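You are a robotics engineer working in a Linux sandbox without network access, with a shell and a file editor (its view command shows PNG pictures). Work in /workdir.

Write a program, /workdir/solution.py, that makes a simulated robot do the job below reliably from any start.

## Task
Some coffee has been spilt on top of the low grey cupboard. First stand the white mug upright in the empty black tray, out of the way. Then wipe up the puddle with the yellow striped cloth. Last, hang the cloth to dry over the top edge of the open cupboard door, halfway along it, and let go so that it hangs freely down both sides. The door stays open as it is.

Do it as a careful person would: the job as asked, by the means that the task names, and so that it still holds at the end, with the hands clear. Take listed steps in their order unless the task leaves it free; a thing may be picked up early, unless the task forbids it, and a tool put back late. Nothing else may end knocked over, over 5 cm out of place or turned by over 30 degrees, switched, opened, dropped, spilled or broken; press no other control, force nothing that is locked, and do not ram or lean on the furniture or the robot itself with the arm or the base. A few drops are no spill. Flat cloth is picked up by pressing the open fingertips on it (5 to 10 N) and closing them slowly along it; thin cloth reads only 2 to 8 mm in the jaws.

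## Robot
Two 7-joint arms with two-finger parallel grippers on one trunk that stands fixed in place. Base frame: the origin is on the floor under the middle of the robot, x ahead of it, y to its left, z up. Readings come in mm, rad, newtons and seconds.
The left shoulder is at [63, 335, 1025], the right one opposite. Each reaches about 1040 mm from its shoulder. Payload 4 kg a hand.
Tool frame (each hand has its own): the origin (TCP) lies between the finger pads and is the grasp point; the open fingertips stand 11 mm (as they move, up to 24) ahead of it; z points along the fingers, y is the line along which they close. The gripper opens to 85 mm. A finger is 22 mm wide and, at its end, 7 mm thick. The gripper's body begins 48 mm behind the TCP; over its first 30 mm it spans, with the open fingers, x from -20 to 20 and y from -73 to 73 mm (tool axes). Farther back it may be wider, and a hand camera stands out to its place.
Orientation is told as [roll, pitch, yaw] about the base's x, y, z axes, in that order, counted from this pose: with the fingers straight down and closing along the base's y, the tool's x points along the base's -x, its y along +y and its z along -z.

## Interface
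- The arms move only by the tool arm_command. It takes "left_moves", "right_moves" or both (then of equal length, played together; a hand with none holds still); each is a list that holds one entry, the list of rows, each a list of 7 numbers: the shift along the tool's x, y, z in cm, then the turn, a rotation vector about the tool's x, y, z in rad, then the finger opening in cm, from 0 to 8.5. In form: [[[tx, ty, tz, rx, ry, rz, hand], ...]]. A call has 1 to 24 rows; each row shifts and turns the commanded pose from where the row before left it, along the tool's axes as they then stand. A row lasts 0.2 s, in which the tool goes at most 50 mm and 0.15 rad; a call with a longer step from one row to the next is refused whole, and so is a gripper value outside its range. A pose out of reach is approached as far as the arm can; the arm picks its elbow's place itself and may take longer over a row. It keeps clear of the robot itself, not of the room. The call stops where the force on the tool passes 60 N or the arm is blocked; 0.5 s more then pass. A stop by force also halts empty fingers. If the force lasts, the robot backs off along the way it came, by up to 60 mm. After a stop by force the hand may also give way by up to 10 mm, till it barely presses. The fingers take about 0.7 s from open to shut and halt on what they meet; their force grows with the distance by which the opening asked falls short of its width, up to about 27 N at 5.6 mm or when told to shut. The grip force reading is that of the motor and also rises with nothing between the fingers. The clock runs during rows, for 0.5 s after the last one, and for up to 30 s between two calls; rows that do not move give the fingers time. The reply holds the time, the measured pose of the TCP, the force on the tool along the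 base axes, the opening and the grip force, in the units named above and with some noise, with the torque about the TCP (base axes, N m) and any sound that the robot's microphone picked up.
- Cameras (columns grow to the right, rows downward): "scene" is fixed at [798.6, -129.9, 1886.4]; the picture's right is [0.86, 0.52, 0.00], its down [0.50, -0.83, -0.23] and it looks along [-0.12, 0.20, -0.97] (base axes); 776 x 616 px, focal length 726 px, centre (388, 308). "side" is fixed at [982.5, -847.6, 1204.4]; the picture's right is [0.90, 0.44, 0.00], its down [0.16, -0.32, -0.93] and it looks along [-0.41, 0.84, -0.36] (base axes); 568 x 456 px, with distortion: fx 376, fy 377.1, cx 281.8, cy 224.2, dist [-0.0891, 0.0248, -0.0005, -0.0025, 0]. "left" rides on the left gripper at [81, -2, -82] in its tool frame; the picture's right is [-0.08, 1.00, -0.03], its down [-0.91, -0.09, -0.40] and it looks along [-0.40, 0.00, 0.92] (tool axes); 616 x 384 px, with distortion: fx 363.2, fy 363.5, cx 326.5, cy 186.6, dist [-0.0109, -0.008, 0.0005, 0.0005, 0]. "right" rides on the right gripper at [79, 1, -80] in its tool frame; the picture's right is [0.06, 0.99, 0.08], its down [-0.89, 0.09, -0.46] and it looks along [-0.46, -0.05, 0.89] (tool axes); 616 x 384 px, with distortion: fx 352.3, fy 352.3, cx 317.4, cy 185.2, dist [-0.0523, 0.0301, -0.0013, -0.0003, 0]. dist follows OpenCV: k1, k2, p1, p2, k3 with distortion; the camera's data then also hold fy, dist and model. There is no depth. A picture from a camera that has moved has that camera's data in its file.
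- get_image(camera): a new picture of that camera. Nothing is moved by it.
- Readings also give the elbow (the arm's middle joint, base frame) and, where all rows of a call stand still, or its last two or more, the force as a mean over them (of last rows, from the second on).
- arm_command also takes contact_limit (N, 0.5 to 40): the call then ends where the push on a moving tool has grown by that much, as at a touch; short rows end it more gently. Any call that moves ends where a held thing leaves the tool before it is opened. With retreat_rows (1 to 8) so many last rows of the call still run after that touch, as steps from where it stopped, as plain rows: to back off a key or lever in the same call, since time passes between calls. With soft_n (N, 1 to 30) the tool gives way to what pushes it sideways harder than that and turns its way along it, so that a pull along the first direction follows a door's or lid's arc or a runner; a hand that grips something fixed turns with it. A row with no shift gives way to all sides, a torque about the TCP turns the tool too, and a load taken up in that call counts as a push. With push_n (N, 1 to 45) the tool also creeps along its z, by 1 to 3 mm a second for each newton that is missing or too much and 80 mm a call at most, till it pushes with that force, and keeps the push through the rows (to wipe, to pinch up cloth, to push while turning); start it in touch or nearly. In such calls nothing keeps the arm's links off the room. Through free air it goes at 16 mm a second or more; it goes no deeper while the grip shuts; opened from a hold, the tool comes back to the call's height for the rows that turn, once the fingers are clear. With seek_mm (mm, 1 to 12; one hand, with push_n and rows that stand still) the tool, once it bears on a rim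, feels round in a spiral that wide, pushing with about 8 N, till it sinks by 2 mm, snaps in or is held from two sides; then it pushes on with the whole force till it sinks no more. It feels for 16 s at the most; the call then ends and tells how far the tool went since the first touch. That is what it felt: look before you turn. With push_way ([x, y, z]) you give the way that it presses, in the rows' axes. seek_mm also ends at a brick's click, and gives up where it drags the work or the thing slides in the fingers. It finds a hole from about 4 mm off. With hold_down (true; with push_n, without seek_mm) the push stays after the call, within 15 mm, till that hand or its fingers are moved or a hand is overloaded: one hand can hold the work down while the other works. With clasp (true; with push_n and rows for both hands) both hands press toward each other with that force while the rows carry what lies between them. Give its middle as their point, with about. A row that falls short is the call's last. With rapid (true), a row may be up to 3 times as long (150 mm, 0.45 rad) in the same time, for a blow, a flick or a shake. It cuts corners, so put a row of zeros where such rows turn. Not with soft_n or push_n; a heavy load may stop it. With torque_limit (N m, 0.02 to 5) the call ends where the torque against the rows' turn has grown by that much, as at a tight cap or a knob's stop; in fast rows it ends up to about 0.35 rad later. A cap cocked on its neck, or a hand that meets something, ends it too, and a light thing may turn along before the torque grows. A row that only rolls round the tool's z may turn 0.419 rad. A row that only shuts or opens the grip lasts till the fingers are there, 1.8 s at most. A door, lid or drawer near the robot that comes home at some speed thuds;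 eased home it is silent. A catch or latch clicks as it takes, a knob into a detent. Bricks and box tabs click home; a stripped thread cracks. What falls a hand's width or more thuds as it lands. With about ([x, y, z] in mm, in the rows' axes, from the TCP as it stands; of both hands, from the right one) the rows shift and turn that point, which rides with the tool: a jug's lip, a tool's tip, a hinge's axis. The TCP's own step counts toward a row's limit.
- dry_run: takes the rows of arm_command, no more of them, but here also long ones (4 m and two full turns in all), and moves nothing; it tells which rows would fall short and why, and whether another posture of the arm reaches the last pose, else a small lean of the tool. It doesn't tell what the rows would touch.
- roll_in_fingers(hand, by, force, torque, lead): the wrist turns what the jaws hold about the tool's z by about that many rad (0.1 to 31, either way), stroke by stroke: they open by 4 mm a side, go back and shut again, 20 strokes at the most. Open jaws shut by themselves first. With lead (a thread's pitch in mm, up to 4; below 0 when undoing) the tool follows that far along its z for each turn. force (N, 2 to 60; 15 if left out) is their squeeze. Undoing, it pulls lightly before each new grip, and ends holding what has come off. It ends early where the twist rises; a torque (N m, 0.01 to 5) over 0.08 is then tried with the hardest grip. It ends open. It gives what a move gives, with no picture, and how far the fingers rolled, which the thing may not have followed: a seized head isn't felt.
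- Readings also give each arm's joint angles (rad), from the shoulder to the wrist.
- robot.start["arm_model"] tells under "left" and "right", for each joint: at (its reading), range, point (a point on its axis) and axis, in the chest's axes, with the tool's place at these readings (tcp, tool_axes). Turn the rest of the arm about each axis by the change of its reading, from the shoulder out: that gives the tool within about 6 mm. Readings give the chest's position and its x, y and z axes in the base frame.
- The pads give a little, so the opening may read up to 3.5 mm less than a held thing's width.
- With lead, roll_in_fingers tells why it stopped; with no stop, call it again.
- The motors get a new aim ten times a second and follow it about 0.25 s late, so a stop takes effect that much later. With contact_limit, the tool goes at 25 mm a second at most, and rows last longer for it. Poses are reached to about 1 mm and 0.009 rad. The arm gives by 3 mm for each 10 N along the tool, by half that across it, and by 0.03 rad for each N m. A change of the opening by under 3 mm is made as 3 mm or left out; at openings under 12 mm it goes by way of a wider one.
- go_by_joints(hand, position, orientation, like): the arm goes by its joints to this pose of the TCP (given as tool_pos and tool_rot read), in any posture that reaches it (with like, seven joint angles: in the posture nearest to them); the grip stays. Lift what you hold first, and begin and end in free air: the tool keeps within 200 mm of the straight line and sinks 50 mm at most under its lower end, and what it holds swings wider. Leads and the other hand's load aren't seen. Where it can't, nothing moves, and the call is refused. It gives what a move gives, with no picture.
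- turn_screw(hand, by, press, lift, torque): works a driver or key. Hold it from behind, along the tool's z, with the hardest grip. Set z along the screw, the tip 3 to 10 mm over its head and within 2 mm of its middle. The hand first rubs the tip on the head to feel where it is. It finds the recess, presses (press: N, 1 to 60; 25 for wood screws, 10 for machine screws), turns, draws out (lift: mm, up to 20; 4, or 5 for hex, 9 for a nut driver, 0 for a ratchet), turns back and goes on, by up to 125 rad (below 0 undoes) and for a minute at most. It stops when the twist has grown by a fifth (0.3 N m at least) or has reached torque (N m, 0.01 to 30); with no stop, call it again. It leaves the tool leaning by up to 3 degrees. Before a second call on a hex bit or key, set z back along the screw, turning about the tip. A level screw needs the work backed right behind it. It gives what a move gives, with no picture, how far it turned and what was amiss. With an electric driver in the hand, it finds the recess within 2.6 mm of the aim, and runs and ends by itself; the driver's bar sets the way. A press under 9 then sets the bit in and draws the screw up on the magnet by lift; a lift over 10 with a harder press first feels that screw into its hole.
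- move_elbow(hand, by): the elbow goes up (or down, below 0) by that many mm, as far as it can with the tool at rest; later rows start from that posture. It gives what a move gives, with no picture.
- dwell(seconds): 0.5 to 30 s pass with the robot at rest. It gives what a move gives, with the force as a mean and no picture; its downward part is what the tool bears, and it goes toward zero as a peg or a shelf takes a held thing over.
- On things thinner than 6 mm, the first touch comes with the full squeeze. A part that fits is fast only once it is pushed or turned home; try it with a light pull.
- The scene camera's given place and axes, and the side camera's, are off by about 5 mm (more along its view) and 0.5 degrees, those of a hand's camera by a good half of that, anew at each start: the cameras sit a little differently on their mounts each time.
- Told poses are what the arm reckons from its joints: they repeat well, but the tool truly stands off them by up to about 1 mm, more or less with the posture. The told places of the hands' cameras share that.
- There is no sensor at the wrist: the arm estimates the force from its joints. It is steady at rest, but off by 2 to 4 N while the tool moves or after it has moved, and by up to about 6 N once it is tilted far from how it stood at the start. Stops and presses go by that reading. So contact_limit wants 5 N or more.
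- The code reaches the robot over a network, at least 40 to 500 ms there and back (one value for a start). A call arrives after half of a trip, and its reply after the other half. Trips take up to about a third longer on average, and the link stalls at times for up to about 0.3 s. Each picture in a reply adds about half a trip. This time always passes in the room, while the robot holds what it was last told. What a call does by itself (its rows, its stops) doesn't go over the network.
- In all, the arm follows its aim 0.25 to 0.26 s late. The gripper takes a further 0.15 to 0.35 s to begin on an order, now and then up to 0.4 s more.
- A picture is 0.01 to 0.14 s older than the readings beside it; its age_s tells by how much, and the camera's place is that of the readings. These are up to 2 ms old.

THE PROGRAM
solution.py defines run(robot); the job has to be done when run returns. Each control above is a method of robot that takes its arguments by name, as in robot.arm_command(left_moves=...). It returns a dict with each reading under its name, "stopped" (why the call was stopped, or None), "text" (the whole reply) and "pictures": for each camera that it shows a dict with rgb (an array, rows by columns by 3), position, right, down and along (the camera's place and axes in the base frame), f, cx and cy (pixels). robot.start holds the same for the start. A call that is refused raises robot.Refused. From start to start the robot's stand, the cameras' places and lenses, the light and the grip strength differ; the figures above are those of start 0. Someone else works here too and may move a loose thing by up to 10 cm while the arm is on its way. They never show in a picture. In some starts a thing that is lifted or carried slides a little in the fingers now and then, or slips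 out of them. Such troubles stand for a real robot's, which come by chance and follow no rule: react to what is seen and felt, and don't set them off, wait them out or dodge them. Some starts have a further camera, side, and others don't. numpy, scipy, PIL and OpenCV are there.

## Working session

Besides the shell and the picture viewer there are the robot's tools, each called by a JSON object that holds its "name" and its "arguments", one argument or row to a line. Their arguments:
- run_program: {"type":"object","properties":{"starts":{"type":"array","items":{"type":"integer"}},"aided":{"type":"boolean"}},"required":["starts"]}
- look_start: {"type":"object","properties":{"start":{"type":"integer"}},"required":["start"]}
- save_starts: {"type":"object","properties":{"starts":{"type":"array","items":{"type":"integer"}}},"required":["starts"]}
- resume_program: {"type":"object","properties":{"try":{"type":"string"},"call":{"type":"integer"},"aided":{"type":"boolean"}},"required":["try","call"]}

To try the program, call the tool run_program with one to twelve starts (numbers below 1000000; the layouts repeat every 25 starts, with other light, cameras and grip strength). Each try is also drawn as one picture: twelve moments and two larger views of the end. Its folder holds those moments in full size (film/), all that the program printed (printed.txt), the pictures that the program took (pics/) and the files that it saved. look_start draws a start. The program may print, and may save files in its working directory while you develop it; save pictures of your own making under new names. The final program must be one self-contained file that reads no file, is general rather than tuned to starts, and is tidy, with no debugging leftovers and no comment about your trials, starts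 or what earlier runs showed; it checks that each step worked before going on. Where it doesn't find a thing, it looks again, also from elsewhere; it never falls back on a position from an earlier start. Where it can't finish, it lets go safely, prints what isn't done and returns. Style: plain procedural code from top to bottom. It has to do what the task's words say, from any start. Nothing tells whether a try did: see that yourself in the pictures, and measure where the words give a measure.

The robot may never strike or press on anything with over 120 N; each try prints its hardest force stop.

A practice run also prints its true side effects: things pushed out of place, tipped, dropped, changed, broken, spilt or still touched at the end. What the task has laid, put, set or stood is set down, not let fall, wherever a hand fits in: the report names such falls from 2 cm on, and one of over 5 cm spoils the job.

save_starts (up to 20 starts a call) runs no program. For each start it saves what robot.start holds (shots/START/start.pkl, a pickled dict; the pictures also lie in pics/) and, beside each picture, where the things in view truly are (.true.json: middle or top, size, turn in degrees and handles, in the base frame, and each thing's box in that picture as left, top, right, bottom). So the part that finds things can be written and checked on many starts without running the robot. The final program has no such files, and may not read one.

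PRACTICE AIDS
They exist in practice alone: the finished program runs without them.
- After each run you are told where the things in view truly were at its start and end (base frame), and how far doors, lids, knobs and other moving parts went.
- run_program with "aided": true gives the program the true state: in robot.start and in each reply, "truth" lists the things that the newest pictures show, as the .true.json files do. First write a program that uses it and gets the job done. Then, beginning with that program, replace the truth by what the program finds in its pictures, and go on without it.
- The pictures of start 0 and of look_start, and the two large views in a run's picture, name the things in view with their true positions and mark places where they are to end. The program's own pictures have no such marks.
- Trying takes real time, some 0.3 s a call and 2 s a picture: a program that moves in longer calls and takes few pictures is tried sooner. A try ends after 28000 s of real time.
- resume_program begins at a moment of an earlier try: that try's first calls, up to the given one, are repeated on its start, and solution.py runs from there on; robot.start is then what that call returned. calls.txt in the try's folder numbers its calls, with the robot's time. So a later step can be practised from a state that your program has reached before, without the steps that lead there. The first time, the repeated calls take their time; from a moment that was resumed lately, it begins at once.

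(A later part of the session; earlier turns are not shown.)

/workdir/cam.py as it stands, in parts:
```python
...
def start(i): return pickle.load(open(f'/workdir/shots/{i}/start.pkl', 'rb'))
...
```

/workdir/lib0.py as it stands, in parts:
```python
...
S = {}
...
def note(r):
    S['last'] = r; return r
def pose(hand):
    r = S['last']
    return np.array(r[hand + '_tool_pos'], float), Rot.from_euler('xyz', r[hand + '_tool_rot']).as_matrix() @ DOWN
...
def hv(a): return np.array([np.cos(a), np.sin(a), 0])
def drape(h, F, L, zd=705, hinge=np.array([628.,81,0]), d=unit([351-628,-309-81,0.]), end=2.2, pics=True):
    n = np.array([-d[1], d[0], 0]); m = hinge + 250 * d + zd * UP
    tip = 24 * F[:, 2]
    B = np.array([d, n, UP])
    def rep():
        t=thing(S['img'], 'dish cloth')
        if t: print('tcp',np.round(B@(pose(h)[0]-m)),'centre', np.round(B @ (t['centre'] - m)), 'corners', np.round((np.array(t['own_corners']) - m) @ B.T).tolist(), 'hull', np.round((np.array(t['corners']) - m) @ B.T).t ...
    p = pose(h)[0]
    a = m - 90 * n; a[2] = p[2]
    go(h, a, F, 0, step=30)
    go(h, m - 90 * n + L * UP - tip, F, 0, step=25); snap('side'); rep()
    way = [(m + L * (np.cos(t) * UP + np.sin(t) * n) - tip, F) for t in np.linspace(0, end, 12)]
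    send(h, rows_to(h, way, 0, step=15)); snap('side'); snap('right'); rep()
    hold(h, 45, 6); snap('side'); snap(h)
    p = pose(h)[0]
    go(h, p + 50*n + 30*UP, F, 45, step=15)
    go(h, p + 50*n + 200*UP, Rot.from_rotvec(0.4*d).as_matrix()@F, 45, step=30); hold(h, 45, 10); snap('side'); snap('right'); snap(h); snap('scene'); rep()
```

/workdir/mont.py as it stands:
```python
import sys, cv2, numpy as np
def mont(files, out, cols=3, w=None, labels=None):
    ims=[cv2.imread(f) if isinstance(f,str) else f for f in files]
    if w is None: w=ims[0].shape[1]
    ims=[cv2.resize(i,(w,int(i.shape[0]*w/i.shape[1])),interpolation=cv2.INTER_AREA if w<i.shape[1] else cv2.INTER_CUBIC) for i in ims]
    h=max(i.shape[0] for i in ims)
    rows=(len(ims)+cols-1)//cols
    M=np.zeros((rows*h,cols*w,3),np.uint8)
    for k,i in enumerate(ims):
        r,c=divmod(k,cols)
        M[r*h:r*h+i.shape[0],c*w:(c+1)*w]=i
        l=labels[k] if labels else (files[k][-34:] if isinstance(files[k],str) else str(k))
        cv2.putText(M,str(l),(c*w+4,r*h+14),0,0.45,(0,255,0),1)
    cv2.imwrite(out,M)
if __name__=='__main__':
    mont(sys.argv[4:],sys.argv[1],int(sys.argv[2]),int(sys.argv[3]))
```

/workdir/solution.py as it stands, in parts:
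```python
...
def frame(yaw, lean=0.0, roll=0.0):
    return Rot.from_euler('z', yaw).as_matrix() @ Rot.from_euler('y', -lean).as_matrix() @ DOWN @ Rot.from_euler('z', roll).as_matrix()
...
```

{"name": "resume_program", "arguments": {
  "try": "003_start2",
  "call": 18,
  "aided": true
}}

```text
start 2: the program ran to its end; ended at 114 s after 31 calls; force stops 0; side effects: none; picture: runs/008_start2/film.png
truly, at the start (base frame, mm): mug middle [590.0, 594.0, 782.0], turned 55.0 degrees; tray top [368.0, 688.0, 737.0], turned -45.0 degrees; dish cloth middle [684.0, 353.0, 734.0], its own corners [[464.0, 323.0, 734.0], [705.0, 140.0, 734.0], [894.0, 379.0, 734.0], [653.0, 562.0, 734.0]], 100% lying open; letter tray middle [368.0, 688.0, 765.0], turned -45.0 degrees
truly, at the end (base frame, mm): mug middle [380.0, 705.0, 786.0], turned 55.0 degrees; tray top [368.0, 688.0, 737.0], turned -45.0 degrees; dish cloth middle [493.0, -91.0, 656.0], its own corners [[502.0, -142.0, 519.0], [436.0, -130.0, 646.0], [468.0, -112.0, 531.0], [437.0, -114.0, 642.0]], 13% lying open
truly, parts that move: right low cupboard door turns from 0 (shut) to 108 (open) degrees: 101.2 at the start, 101.2 to 101.2 on the way, 101.2 at the end; top drawer unit drawer slides from 0 (shut) to 455 (open) mm: 0 at the start, 0 to 0 on the way, 0 at the end
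  cmd left 11 {'contact_limit': 6} t 38.9 [523.8, 330.2, 754.5] [0.004, 0.002, -3.016] F [-0.4, 1.3, 1.4] M [-0.14, 0.09, 0.12] w 56.1 0.4 stop stopped in row 6 (left hand): the force on the tool changed by as much as was asked; the commanded pose now lies on the row's line, as far along as the tool got
  cmd left 16 {'push_n': 8} t 58.2 [525.2, 330.2, 758.5] [0.003, 0.005, -3.011] F [1.6, -1.3, 8.3] M [0.3, 0.35, 0.01] w 2.4 11.3 stop None
  cmd left 24 {'push_n': 8} t 64.4 [444.1, 423.4, 758.7] [-0.003, 0.002, -3.014] F [2.5, 2.9, 7.2] M [0.07, 0.14, 0.05] w 2.4 11.7 stop None
  cmd left 9 {'push_n': 8} t 67.1 [370.4, 434.3, 758.4] [-0.003, 0.002, -3.014] F [3.0, 2.1, 7.4] M [0.01, 0.07, 0.01] w 2.4 11.6 stop None
[ 597.   310.2 1190.6] {'name': 'dish cloth', 'centre': [615.0, 339.0, 1025.0], 'corners': [[562.0, 371.0, 951.0], [562.0, 262.0, 1180.0], [678.0, 309.0, 844.0], [673.0, 384.0, 911.0]], 'top_z': 1190.0, 'own_corners': [[562.0, 262.0, 1180.0], [588.0, 302.0, 947.0], [678.0, 309.0, 844.0], [553.0, 316.0, 949.0]], 'lies_open': 0.16}
  jgo right 83.5 [299.9, -419.9, 900.1] [0.003, 1.101, -2.191] [-2.082, 1.826, -1.824, 2.246, 0.817, 1.147, 0.857] None
tcp [  0. -89. 185.] centre [-31. -90.  18.] corners [[60.0, -90.0, 173.0], [12.0, -94.0, -60.0], [-29.0, -22.0, -163.0], [16.0, -130.0, -58.0]] hull [[-35.0, -151.0, -56.0], [60.0, -90.0, 173.0], [-36.0, -22.0, -156.0], [-98.0, -86.0, -88.0]] 183.0 0.15
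tcp [ -0.  89. -11.] centre [-31.   0. -37.] corners [[60.0, 89.0, -23.0], [33.0, -36.0, -64.0], [7.0, -18.0, -174.0], [15.0, -46.0, -72.0]] hull [[-107.0, -56.0, -79.0], [29.0, -48.0, -111.0], [60.0, 89.0, -23.0], [-45.0, 91.0, -33.0]] 17.0 0.18
tcp [  0. 139. 188.] centre [-32. -10. -49.] corners [[5.0, 26.0, -186.0], [33.0, -34.0, -59.0], [-0.0, -19.0, -174.0], [20.0, -43.0, -63.0]] hull [[-96.0, -65.0, -68.0], [31.0, -45.0, -115.0], [2.0, 32.0, -169.0], [-82.0, 12.0, 2.0]] 14.0 0.13
```

```bash
cd /workdir; python3 mont.py tmp/m1.png 5 400 $(ls runs/008_start2/pics/*.png | tail -15); grep -n joints runs/008_start2/calls.txt runs/006_start2/calls.txt runs/005_start2/calls.txt
```

```text
runs/008_start2/calls.txt:1:1 8.1 s go_by_joints
runs/008_start2/calls.txt:32:32 83.5 s go_by_joints
runs/006_start2/calls.txt:1:1 8.1 s go_by_joints
runs/006_start2/calls.txt:33:33 75.6 s go_by_joints
runs/005_start2/calls.txt:1:1 8.1 s go_by_joints
runs/005_start2/calls.txt:36:36 69.6 s go_by_joints
```

View /workdir/tmp/m1.png

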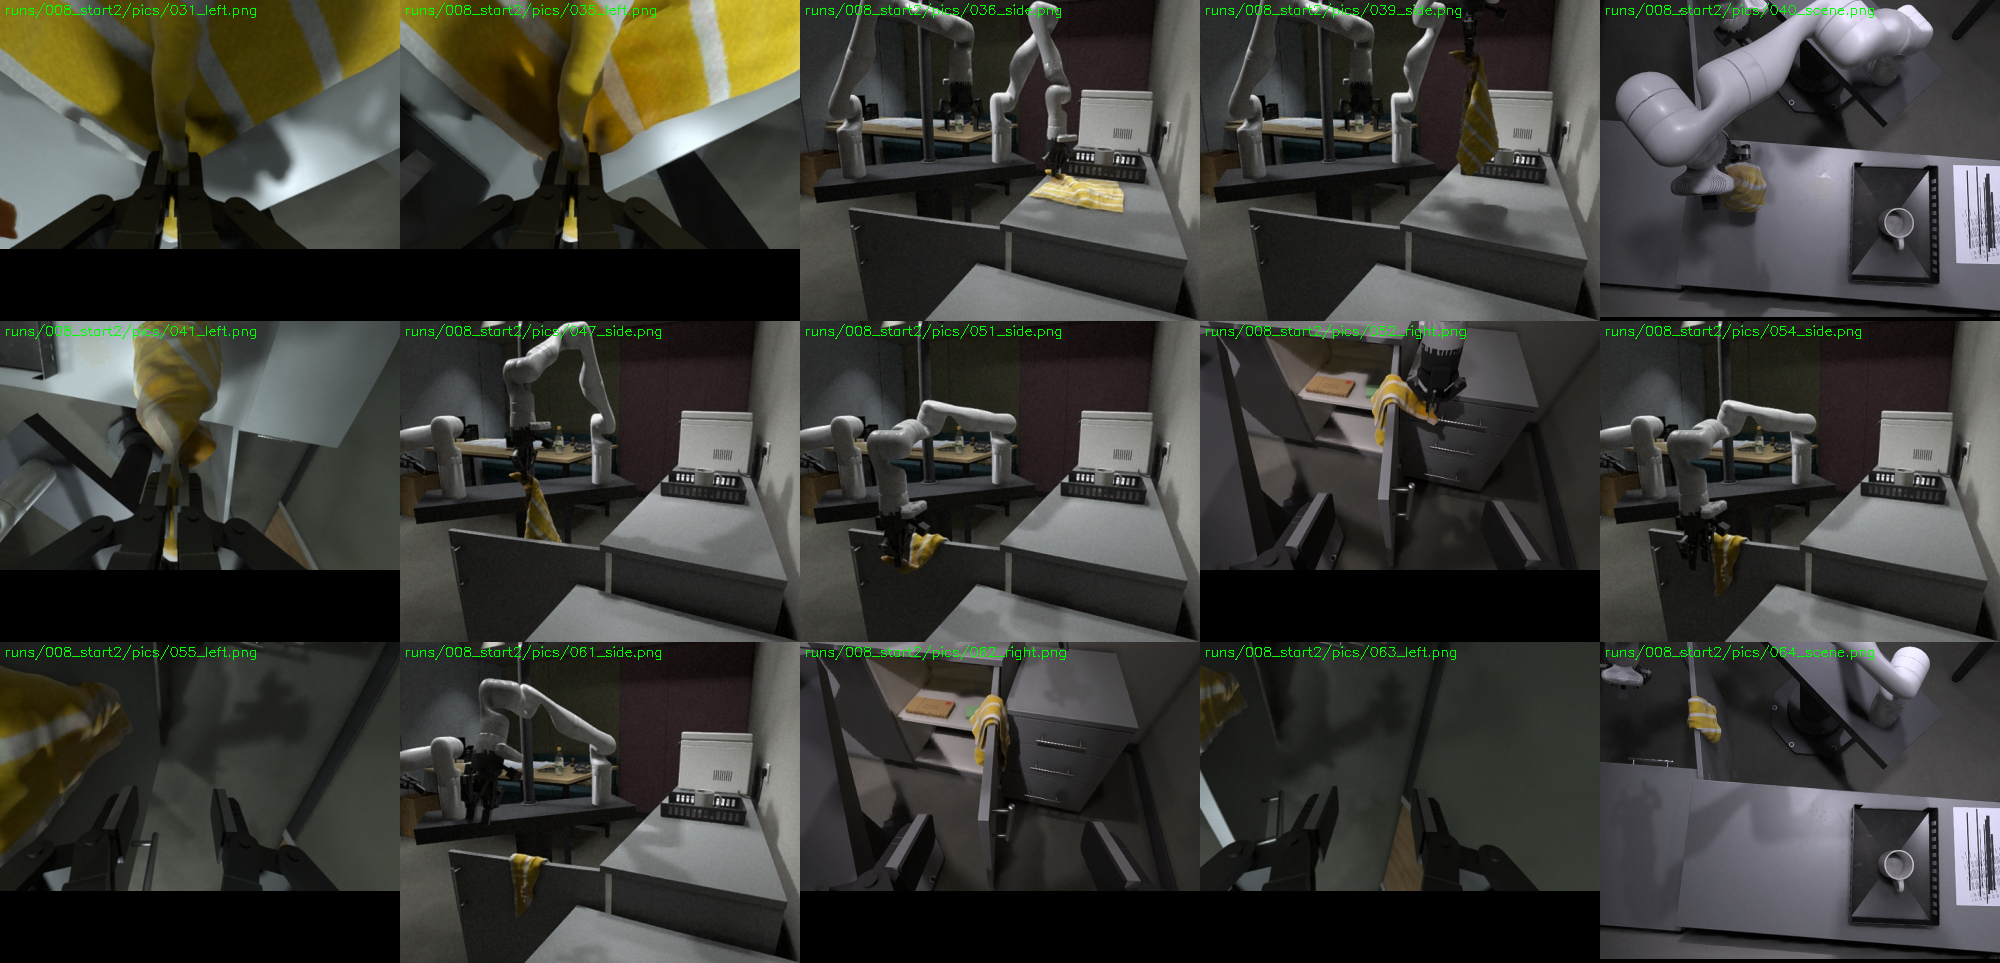

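```bash
cd /workdir; python3 - <<'E'
s=open('lib0.py').read()
s=s.replace("end=2.2, pics=True):\n    n = np.array([-d[1], d[0], 0]);","end=2.2, side=1):\n    n = side*np.array([-d[1], d[0], 0]);").replace("Rot.from_rotvec(0.4*d).as_matrix()@F","F")
open('lib0.py','w').write(s)
E
cat lib0.py > solution.py; cat >> solution.py <<'E'
def run(robot):
    S['robot'] = robot; r0 = note(robot.start); h='left'
    drape(h, pose(h)[1], 215, side=-1, end=2.3)
E
```

```text
(no output)
```

{"name": "resume_program", "arguments": {
  "try": "008_start2",
  "call": 32,
  "aided": true
}}

```text
start 2: the program ran to its end; ended at 114 s after 17 calls; force stops 0; side effects: dish cloth on the floor; picture: runs/009_start2/film.png
truly, at the start (base frame, mm): mug middle [590.0, 594.0, 782.0], turned 55.0 degrees; tray top [368.0, 688.0, 737.0], turned -45.0 degrees; dish cloth middle [684.0, 353.0, 734.0], its own corners [[464.0, 323.0, 734.0], [705.0, 140.0, 734.0], [894.0, 379.0, 734.0], [653.0, 562.0, 734.0]], 100% lying open; letter tray middle [368.0, 688.0, 765.0], turned -45.0 degrees
truly, at the end (base frame, mm): mug middle [380.0, 705.0, 786.0], turned 55.0 degrees; tray top [368.0, 688.0, 737.0], turned -45.0 degrees; dish cloth middle [352.0, 15.0, 24.0], its own corners [[263.0, -44.0, 5.0], [282.0, -17.0, 4.0], [435.0, -61.0, 4.0], [292.0, 25.0, 4.0]], 23% lying open; right low cupboard door middle [485.0, -110.0, 393.0], turned to 101.2 degrees (shut 0.0, open 108.0)
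truly, parts that move: right low cupboard door turns from 0 (shut) to 108 (open) degrees: 101.2 at the start, 101.2 to 101.2 on the way, 101.2 at the end
tcp [-15. -81. 251.] centre [-48. -81.  85.] corners [[44.0, -80.0, 239.0], [-8.0, -79.0, 6.0], [-43.0, -148.0, -96.0], [-2.0, -40.0, 7.0]] hull [[-54.0, -20.0, 10.0], [44.0, -80.0, 239.0], [-55.0, -149.0, -83.0], [-114.0, -71.0, -15.0]] 249.0 0.15
tcp [   1.  161. -120.] centre [ -32.  158. -287.] corners [[61.0, 162.0, -131.0], [-0.0, 181.0, -364.0], [-1.0, 107.0, -469.0], [0.0, 195.0, -367.0]] hull [[-90.0, 199.0, -364.0], [61.0, 162.0, -131.0], [10.0, 111.0, -456.0], [-111.0, 161.0, -377.0]] -121.0 0.13
tcp [ -1. 210.  80.] centre [ -36.  187. -681.] corners [[63.0, 225.0, -700.0], [30.0, 225.0, -701.0], [-22.0, 75.0, -701.0], [-10.0, 242.0, -701.0]] hull [[-64.0, 269.0, -691.0], [63.0, 225.0, -700.0], [-22.0, 75.0, -701.0], [-123.0, 165.0, -696.0]] -627.0 0.23
```

```bash
cd /workdir; sed -i 's/215, side=-1/135, side=-1/' solution.py
```

```text
(no output)
```

{"name": "resume_program", "arguments": {
  "try": "008_start2",
  "call": 32,
  "aided": true
}}

```text
start 2: the program ran to its end; ended at 112 s after 17 calls; force stops 0; side effects: none; picture: runs/010_start2/film.png
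truly, at the start (base frame, mm): mug middle [590.0, 594.0, 782.0], turned 55.0 degrees; tray top [368.0, 688.0, 737.0], turned -45.0 degrees; dish cloth middle [684.0, 353.0, 734.0], its own corners [[464.0, 323.0, 734.0], [705.0, 140.0, 734.0], [894.0, 379.0, 734.0], [653.0, 562.0, 734.0]], 100% lying open; letter tray middle [368.0, 688.0, 765.0], turned -45.0 degrees
truly, at the end (base frame, mm): mug middle [380.0, 705.0, 786.0], turned 55.0 degrees; tray top [368.0, 688.0, 737.0], turned -45.0 degrees; dish cloth middle [499.0, -103.0, 654.0], its own corners [[455.0, -111.0, 517.0], [476.0, -138.0, 632.0], [513.0, -173.0, 532.0], [488.0, -122.0, 626.0]], 14% lying open
truly, parts that move: right low cupboard door turns from 0 (shut) to 108 (open) degrees: 101.2 at the start, 101.2 to 101.2 on the way, 101.2 at the end
tcp [ -1. -90. 159.] centre [-38. -89.  -7.] corners [[58.0, -89.0, 147.0], [1.0, -57.0, -84.0], [-27.0, -155.0, -189.0], [-7.0, -19.0, -80.0]] hull [[-7.0, -19.0, -80.0], [58.0, -89.0, 147.0], [-40.0, -157.0, -176.0], [-111.0, -60.0, -90.0]] 157.0 0.17
tcp [  0. 101. -64.] centre [-25.   9. -44.] corners [[60.0, 102.0, -76.0], [14.0, -3.0, -72.0], [19.0, -53.0, -172.0], [-6.0, -3.0, -79.0]] hull [[-27.0, 103.0, -69.0], [60.0, 102.0, -76.0], [2.0, -61.0, -151.0], [-112.0, -30.0, -71.0]] 13.0 0.19
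tcp [  3. 151. 135.] centre [-25.  -1. -51.] corners [[7.0, 30.0, -188.0], [17.0, -3.0, -73.0], [24.0, -53.0, -173.0], [-3.0, -3.0, -79.0]] hull [[-17.0, 59.0, -101.0], [36.0, -28.0, -150.0], [-43.0, -66.0, -108.0], [-110.0, -17.0, -72.0]] 14.0 0.14
```

```bash
cd /workdir; python3 mont.py tmp/m1.png 4 480 $(for r in 009 010; do ls runs/${r}_start2/pics/*right.png | tail -2;  ls runs/${r}_start2/pics/*side.png | tail -3 | sed -n '1p;3p'; done)
```

```text
(no output)
```

View /workdir/tmp/m1.png

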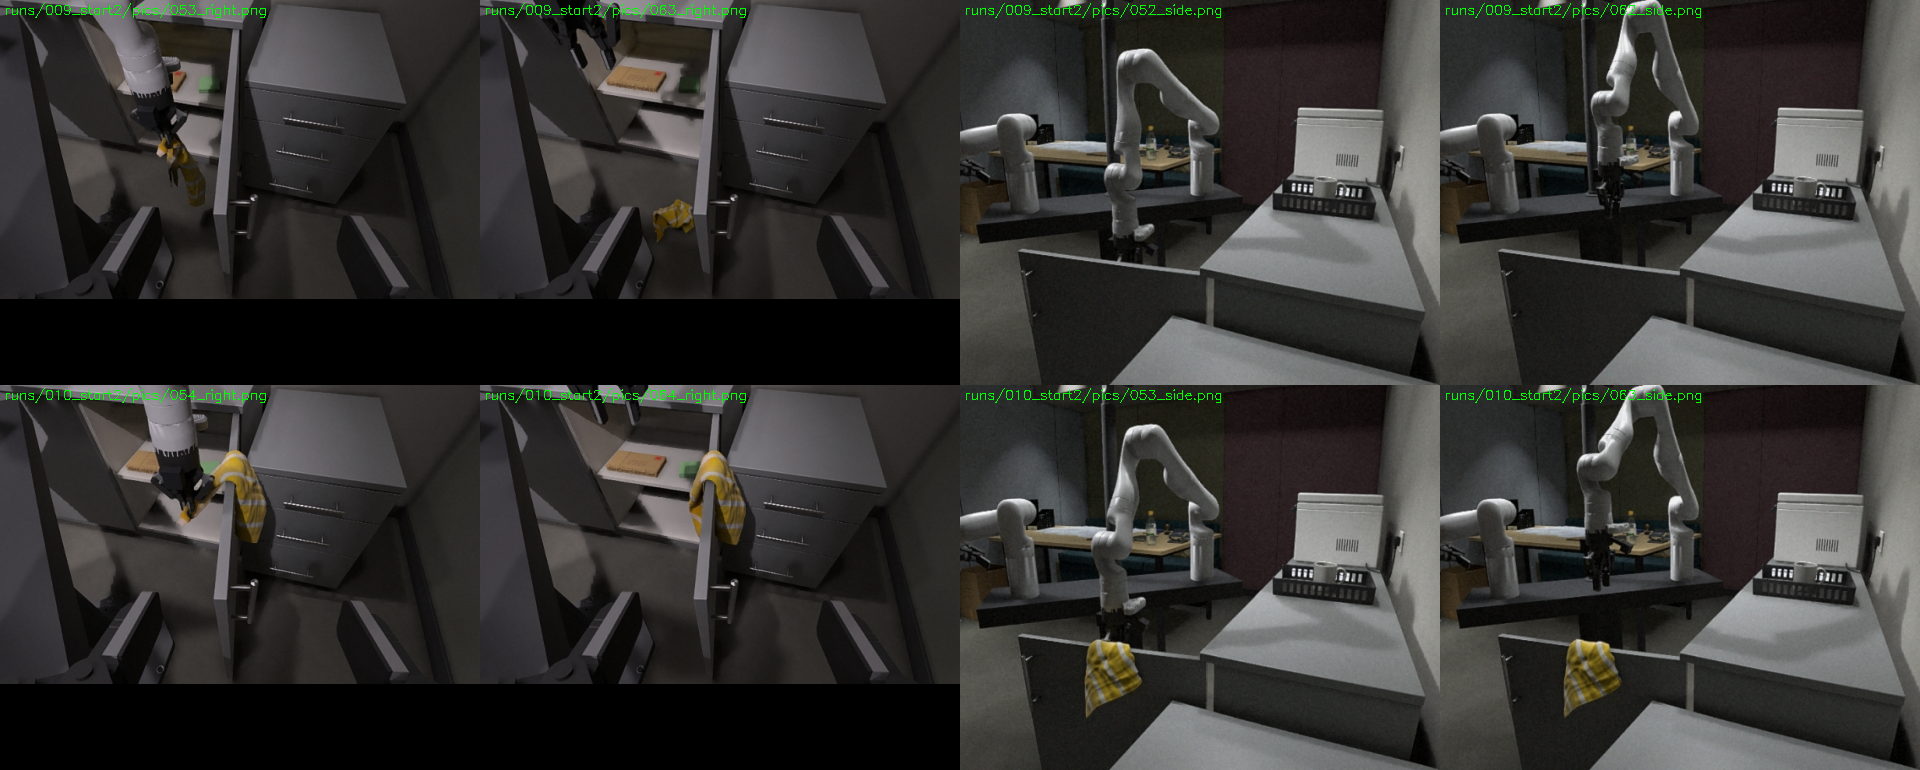

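```bash
cd /workdir; sed -i 's/135, side=-1/100, side=-1/' solution.py
```

```text
(no output)
```

{"name": "resume_program", "arguments": {
  "try": "008_start2",
  "call": 32,
  "aided": true
}}

```text
start 2: the program ran to its end; ended at 112 s after 17 calls; force stops 0; side effects: none; picture: runs/011_start2/film.png
truly, at the start (base frame, mm): mug middle [590.0, 594.0, 782.0], turned 55.0 degrees; tray top [368.0, 688.0, 737.0], turned -45.0 degrees; dish cloth middle [684.0, 353.0, 734.0], its own corners [[464.0, 323.0, 734.0], [705.0, 140.0, 734.0], [894.0, 379.0, 734.0], [653.0, 562.0, 734.0]], 100% lying open; letter tray middle [368.0, 688.0, 765.0], turned -45.0 degrees
truly, at the end (base frame, mm): mug middle [380.0, 705.0, 786.0], turned 55.0 degrees; tray top [368.0, 688.0, 737.0], turned -45.0 degrees; dish cloth middle [514.0, -112.0, 642.0], its own corners [[463.0, -120.0, 557.0], [490.0, -141.0, 594.0], [520.0, -186.0, 498.0], [499.0, -128.0, 588.0]], 14% lying open
truly, parts that move: right low cupboard door turns from 0 (shut) to 108 (open) degrees: 101.2 at the start, 101.2 to 103.9 on the way, 103.9 at the end
tcp [ -1. -91. 125.] centre [-29. -94. -42.] corners [[59.0, -90.0, 113.0], [9.0, -95.0, -120.0], [-18.0, -169.0, -221.0], [23.0, -53.0, -117.0]] hull [[-68.0, -39.0, -122.0], [59.0, -90.0, 113.0], [-18.0, -169.0, -221.0], [-84.0, -127.0, -159.0]] 123.0 0.15
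tcp [ -0.  75. -42.] centre [-23.  -3. -57.] corners [[59.0, 76.0, -53.0], [15.0, -3.0, -105.0], [40.0, -54.0, -200.0], [-1.0, -4.0, -112.0]] hull [[-32.0, 75.0, -41.0], [59.0, 76.0, -53.0], [40.0, -54.0, -200.0], [-97.0, -45.0, -115.0]] 15.0 0.18
tcp [ -0. 125. 158.] centre [-27. -19. -63.] corners [[9.0, 18.0, -148.0], [11.0, -16.0, -111.0], [30.0, -67.0, -207.0], [-5.0, -16.0, -117.0]] hull [[-20.0, 42.0, -62.0], [42.0, -42.0, -182.0], [-41.0, -81.0, -147.0], [-110.0, -32.0, -112.0]] 16.0 0.14
```

```bash
cd /workdir; sed -i 's/100, side=-1/170, side=-1/' solution.py
```

```text
(no output)
```

{"name": "resume_program", "arguments": {
  "try": "008_start2",
  "call": 32,
  "aided": true
}}

```text
start 2: the program ran to its end; ended at 114 s after 17 calls; force stops 0; side effects: none; picture: runs/012_start2/film.png
truly, at the start (base frame, mm): mug middle [590.0, 594.0, 782.0], turned 55.0 degrees; tray top [368.0, 688.0, 737.0], turned -45.0 degrees; dish cloth middle [684.0, 353.0, 734.0], its own corners [[464.0, 323.0, 734.0], [705.0, 140.0, 734.0], [894.0, 379.0, 734.0], [653.0, 562.0, 734.0]], 100% lying open; letter tray middle [368.0, 688.0, 765.0], turned -45.0 degrees
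truly, at the end (base frame, mm): mug middle [380.0, 705.0, 786.0], turned 55.0 degrees; tray top [368.0, 688.0, 737.0], turned -45.0 degrees; dish cloth middle [492.0, -98.0, 656.0], its own corners [[454.0, -110.0, 477.0], [468.0, -150.0, 678.0], [515.0, -163.0, 570.0], [478.0, -135.0, 671.0]], 14% lying open
truly, parts that move: right low cupboard door turns from 0 (shut) to 108 (open) degrees: 101.2 at the start, 101.2 to 101.2 on the way, 101.2 at the end
tcp [ -1. -91. 194.] centre [-40. -90.  29.] corners [[59.0, -90.0, 183.0], [2.0, -72.0, -51.0], [-39.0, -157.0, -153.0], [-4.0, -41.0, -50.0]] hull [[-49.0, -29.0, -45.0], [59.0, -90.0, 183.0], [-58.0, -157.0, -132.0], [-109.0, -56.0, -55.0]] 193.0 0.16
tcp [  1. 128. -88.] centre [-25.  25. -40.] corners [[61.0, 130.0, -99.0], [30.0, -4.0, -29.0], [10.0, -48.0, -137.0], [12.0, -3.0, -35.0]] hull [[-27.0, 130.0, -93.0], [61.0, 130.0, -99.0], [5.0, -51.0, -129.0], [-107.0, -38.0, -39.0]] 14.0 0.21
tcp [  1. 177. 112.] centre [-25.   7. -49.] corners [[6.0, 31.0, -228.0], [31.0, -3.0, -27.0], [14.0, -49.0, -135.0], [13.0, -3.0, -34.0]] hull [[-13.0, 61.0, -140.0], [31.0, -26.0, -112.0], [-85.0, -54.0, -47.0], [-106.0, -29.0, -40.0]] 15.0 0.14
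```

```bash
cd /workdir; mkdir -p src
cat > src/a_base.py <<'E'
"""Stand the mug in the tray, wipe up the coffee, and hang the cloth over the open door.

Lengths are in mm and angles in rad, in the robot's base frame.
"""
import cv2
import numpy as np
from scipy import ndimage, optimize
from scipy.spatial.transform import Rotation

UP = np.array([0.0, 0.0, 1.0])
FINGERS_DOWN = np.diag([-1.0, 1.0, -1.0])
HANDS = ("left", "right")
OTHER = {"left": "right", "right": "left"}
SIDE = {"left": 1.0, "right": -1.0}

# The robot's own measures.
SHOULDER = {"left": np.array([60.0, 330.0, 1025.0]), "right": np.array([60.0, -330.0, 1025.0])}
UPPER_ARM, FOREARM, WRIST_TO_TCP = 421.0, 314.0, 310.0
EASY_REACH = 690.0
SHUT_TIP = 24.0
WIDE = 85.0
PLATE_FRONT, PLATE_END = 165.0, 462.0

# The newest readings, the opening last asked of each hand, and each hand camera's seat on its tool.
readings, opening, mount = {}, {}, {}


# ---------------------------------------------------------------- geometry

def unit(v):
    return np.asarray(v, float) / np.linalg.norm(v)


def level(v):
    return np.array([v[0], v[1], 0.0])


def at_height(p, z):
    return np.array([p[0], p[1], z], float)


def way(angle):
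    return np.array([np.cos(angle), np.sin(angle), 0.0])


def bearing(v):
    return np.arctan2(v[1], v[0])


def left_of(v):
    return np.array([-v[1], v[0], 0.0])


def apart(p, q):
    return float(np.hypot(p[0] - q[0], p[1] - q[1]))


def wrapped(angle):
    return (angle + np.pi) % (2 * np.pi) - np.pi


def turn(vector):
    return Rotation.from_rotvec(vector).as_matrix()


def tool_axes(heading, lean=0.0, toward=None):
    """Fingers down with the camera on the side of heading, then the fingers leaned toward a bearing."""
    toward = heading if toward is None else toward
    return turn(-lean * left_of(way(toward))) @ turn((heading + np.pi) * UP) @ FINGERS_DOWN


def posture(hand, place, axes):
    """Joint angles of the elbow-up posture at a pose, and by how far (in rad) it is from comfortable."""
    wrist = place - WRIST_TO_TCP * axes[:, 2] - SHOULDER[hand]
    far, out = np.linalg.norm(wrist), np.hypot(wrist[0], wrist[1])
    span = np.clip(far, 150.0, UPPER_ARM + FOREARM - 1)
    elbow = np.arccos((span ** 2 - UPPER_ARM ** 2 - FOREARM ** 2) / (2 * UPPER_ARM * FOREARM))
    pitch = np.arctan2(out, wrist[2]) - np.arctan2(FOREARM * np.sin(elbow), UPPER_ARM + FOREARM * np.cos(elbow))
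    rest = (turn(bearing(wrist) * UP) @ turn([0, pitch + elbow, 0])).T @ axes @ turn(np.pi * UP)
    swing, bend = np.arctan2(rest[1, 2], rest[0, 2]), np.arccos(np.clip(rest[2, 2], -1, 1))
    roll = np.arctan2(rest[2, 1], -rest[2, 0])
    sign = SIDE[hand]
    joints = [-sign * bearing(wrist), pitch, 0.0, elbow, sign * swing, bend, sign * roll]
    excess = [(far - EASY_REACH) / 100, (230 - out) / 100, elbow - 2.3, abs(joints[0]) - 1.9,
              abs(swing) - 1.7, bend - 1.85, 0.25 - bend, abs(roll) - 2.5]
    return [float(q) for q in joints], sum(max(0.0, e) for e in excess)


def easy_axes(hand, places, heading, toward=None, leans=None):
    """The least leaned tool axes with which the arm reaches all the places comfortably."""
    if toward is None:
        toward = bearing(np.mean(places, axis=0) - SHOULDER[hand])
    leans = np.arange(-0.8, 1.21, 0.04) if leans is None else leans

    def cost(lean):
        axes = tool_axes(heading, lean, toward)
        return 10 * max(posture(hand, p, axes)[1] for p in places) + abs(lean)

    return tool_axes(heading, min(leans, key=cost), toward)


# ---------------------------------------------------------------- moving

def pose(hand):
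    axes = Rotation.from_euler("xyz", readings[hand + "_tool_rot"]).as_matrix() @ FINGERS_DOWN
    return np.array(readings[hand + "_tool_pos"], float), axes


def play(robot, hand, rows, **options):
    """Play rows in as many calls as they need; gives the reason of a stop, or None."""
    for part in np.array_split(np.array(rows, float), (len(rows) + 23) // 24):
        readings.update(robot.arm_command(**{hand + "_moves": [part.tolist()]}, **options))
        if readings["stopped"]:
            return readings["stopped"]
    return None


def follow(robot, hand, path, step=35.0, **options):
    """Go in straight lines through (place, axes) pairs, by step mm a row; gives the reason of a stop."""
    place, axes = pose(hand)
    rows = []
    for goal, goal_axes in path:
        spin = Rotation.from_matrix(axes.T @ goal_axes).as_rotvec()
        count = int(max(np.linalg.norm(goal - place) / step, np.linalg.norm(spin) / 0.1)) + 1
        for _ in range(count):
            rows.append([*(axes.T @ (goal - place) / count / 10), *(spin / count), opening[hand] / 10])
            axes = axes @ turn(spin / count)
        place = goal
    return play(robot, hand, rows, **options)


def arrived(hand, place, axes):
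    now, now_axes = pose(hand)
    return np.linalg.norm(now - place) < 12 and Rotation.from_matrix(now_axes.T @ axes).magnitude() < 0.1


def swing_to(robot, hand, place, axes):
    """Go through free air into the elbow-up posture at a pose; tells whether the hand got there."""
    orientation = Rotation.from_matrix(axes @ FINGERS_DOWN).as_euler("xyz")
    try:
        readings.update(robot.go_by_joints(hand=hand, position=place.tolist(), orientation=orientation.tolist(),
                                           like=posture(hand, place, axes)[0]))
    except robot.Refused:
        follow(robot, hand, [(place, axes)])
    return arrived(hand, place, axes)


def set_grip(robot, hand, width, rows=3):
    opening[hand] = width
    play(robot, hand, [[0, 0, 0, 0, 0, 0, width / 10]] * rows)


def rise(robot, hand, z, step=30.0):
    """Lift the hand straight up to a height, leaning it farther if the reach asks for that."""
    place, axes = pose(hand)
    if place[2] < z - 5:
        goal = at_height(place, z)
        if np.linalg.norm(goal - WRIST_TO_TCP * axes[:, 2] - SHOULDER[hand]) > EASY_REACH + 15:
            axes = easy_axes(hand, [goal], bearing(left_of(axes[:, 1])))
        follow(robot, hand, [(goal, axes)], step)


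def park(robot, hand):
    """Put the hand out of the way, high beside its own shoulder."""
    heading = 1.15 * SIDE[hand]
    swing_to(robot, hand, SHOULDER[hand] + 340 * way(heading), tool_axes(heading))


# ---------------------------------------------------------------- cameras

def picture(robot, camera):
    return robot.get_image(camera=camera)["pictures"][camera]


def viewing_pose(hand, eye, target, along=None):
    """A comfortable pose whose camera looks from near eye at target, the picture's width lying along a way."""
    seat, sight = mount[hand]
    inward = unit(level(SHOULDER[hand] - eye))
    best = None
    for shift in (0, 40, -40, 80, -80, 130, 180, 240, 320):
        spot = eye + shift * inward
        gaze = unit(target - spot)
        for heading in np.arange(24) * np.pi / 12 + (0.0 if along is None else bearing(along)):
            upright = tool_axes(heading)
            axis = np.cross(upright @ sight, gaze)
            lean = np.arccos(np.clip(upright @ sight @ gaze, -1, 1))
            axes = turn(lean * unit(axis + 1e-9)) @ upright
            place = spot - axes @ seat
            joints, strain = posture(hand, place, axes)
            cost = 10 * strain + abs(shift) / 100 + 0.3 * abs(joints[6]) + lean ** 2
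            if along is not None:
                cost += 2.5 * (way(heading) @ along) ** 2
            if best is None or cost < best[0]:
                best = cost, place, axes
    return best[1:]


def look(robot, hand, eye, target, along=None):
    swing_to(robot, hand, *viewing_pose(hand, eye, target, along))
    return picture(robot, hand)


def project(pic, points):
    """Pixel columns and rows of points; those behind the camera or far aside land outside the picture."""
    rel = np.asarray(points, float) - pic["position"]
    depth = np.maximum(rel @ pic["along"], 1e-3)
    x, y = np.clip(rel @ pic["right"] / depth, -1.6, 1.6), np.clip(rel @ pic["down"] / depth, -1.6, 1.6)
    k1, k2, p1, p2, k3 = pic.get("dist", np.zeros(5))
    r2 = np.minimum(x * x + y * y, 1.8)
    gain = 1 + r2 * (k1 + r2 * (k2 + r2 * k3))
    col = (x * gain + 2 * p1 * x * y + p2 * (r2 + 2 * x * x)) * pic["f"] + pic["cx"]
    row = (y * gain + p1 * (r2 + 2 * y * y) + 2 * p2 * x * y) * pic.get("fy", pic["f"]) + pic["cy"]
    return col, row


def rays(pic, cols, rows):
    matrix = np.array([[pic["f"], 0, pic["cx"]], [0, pic.get("fy", pic["f"]), pic["cy"]], [0, 0, 1]], float)
    pixels = np.stack([cols, rows], -1).astype(float).reshape(-1, 1, 2)
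    flat = cv2.undistortPoints(pixels, matrix, np.asarray(pic.get("dist", np.zeros(5)), float))[:, 0]
    return flat[:, :1] * pic["right"] + flat[:, 1:] * pic["down"] + pic["along"]


def grid(centre, along, half_length, half_width, cell):
    """Points of a level rectangle; columns run along the given way, rows to its left."""
    u = np.arange(-half_length, half_length + cell / 2, cell)
    v = np.arange(-half_width, half_width + cell / 2, cell)
    return centre + u[None, :, None] * along + v[:, None, None] * left_of(along)


def sample(pic, image, points):
    """What an image made from the picture shows at a grid of points, and which of them are in view."""
    col, row = project(pic, points)
    seen = (col > 1) & (col < image.shape[1] - 2) & (row > 1) & (row < image.shape[0] - 2)
    values = cv2.remap(image.astype(np.float32), col.astype(np.float32), row.astype(np.float32),
                       cv2.INTER_LINEAR, borderMode=cv2.BORDER_REPLICATE)
    return values, seen

E
cat src/a_base.py > solution.py; cat >> solution.py <<'E'
def thing(r, name):
    for k in r['truth']:
        if k['name'] == name: return k
def run(robot):
    readings.update(robot.start)
    for hand in HANDS:
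        p, R = pose(hand); pic = robot.start['pictures'][hand]
        mount[hand] = R.T @ (pic['position'] - p), R.T @ pic['along']; opening[hand] = WIDE
    r0 = robot.start
    mug, tray, cl = thing(r0, 'mug'), thing(r0, 'letter tray'), thing(r0, 'dish cloth')
    z0, zt = mug['foot_top_z']; R = mug['size'][1] / 2
    c = np.array(mug['centre']) - (mug['size'][0] / 2 - R) * way(np.radians(mug['yaw'])); c[2] = zt
    n = way(np.radians(tray['yaw'] + 90)); e = -left_of(n)
    pud = np.array(cl['centre']) - 255 * e - 85 * n
    def lk(h, *a):
        p, A = viewing_pose(h, *a); ok = swing_to(robot, h, p, A); picture(robot, h)
        print(h, ok, readings['time_s'], np.round(p), round(np.arccos(-A[2,2]),2), np.round(posture(h, p, A)[0], 1), np.round(readings[h + '_joint angles'], 1), readings['stopped'])
    for hand in HANDS: park(robot, hand)
    picture(robot, 'scene')
    h = min(HANDS, key=lambda k: max(apart(SHOULDER[k], c), apart(SHOULDER[k], tray['centre'])))
    lk(h, pud + 520 * UP - 130 * e + 60 * n, pud + 60 * n - 80 * e, e)
    lk(h, pud + 520 * UP + 150 * e + 60 * n, pud + 60 * n + 100 * e, e)
    lk(h, c + 260 * UP - 30 * n, c, left_of(unit(level(c - SHOULDER[h]))))
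    if h == 'left': park(robot, h)
    t = np.array(cl['centre']) + 135 * e - (220 + 250) * n - 28 * UP
    lk('right', t + 430 * UP - 110 * e, t, n)
    lk('right', t + 430 * UP + 110 * e, t, n)
E
```

```text
(no output)
```

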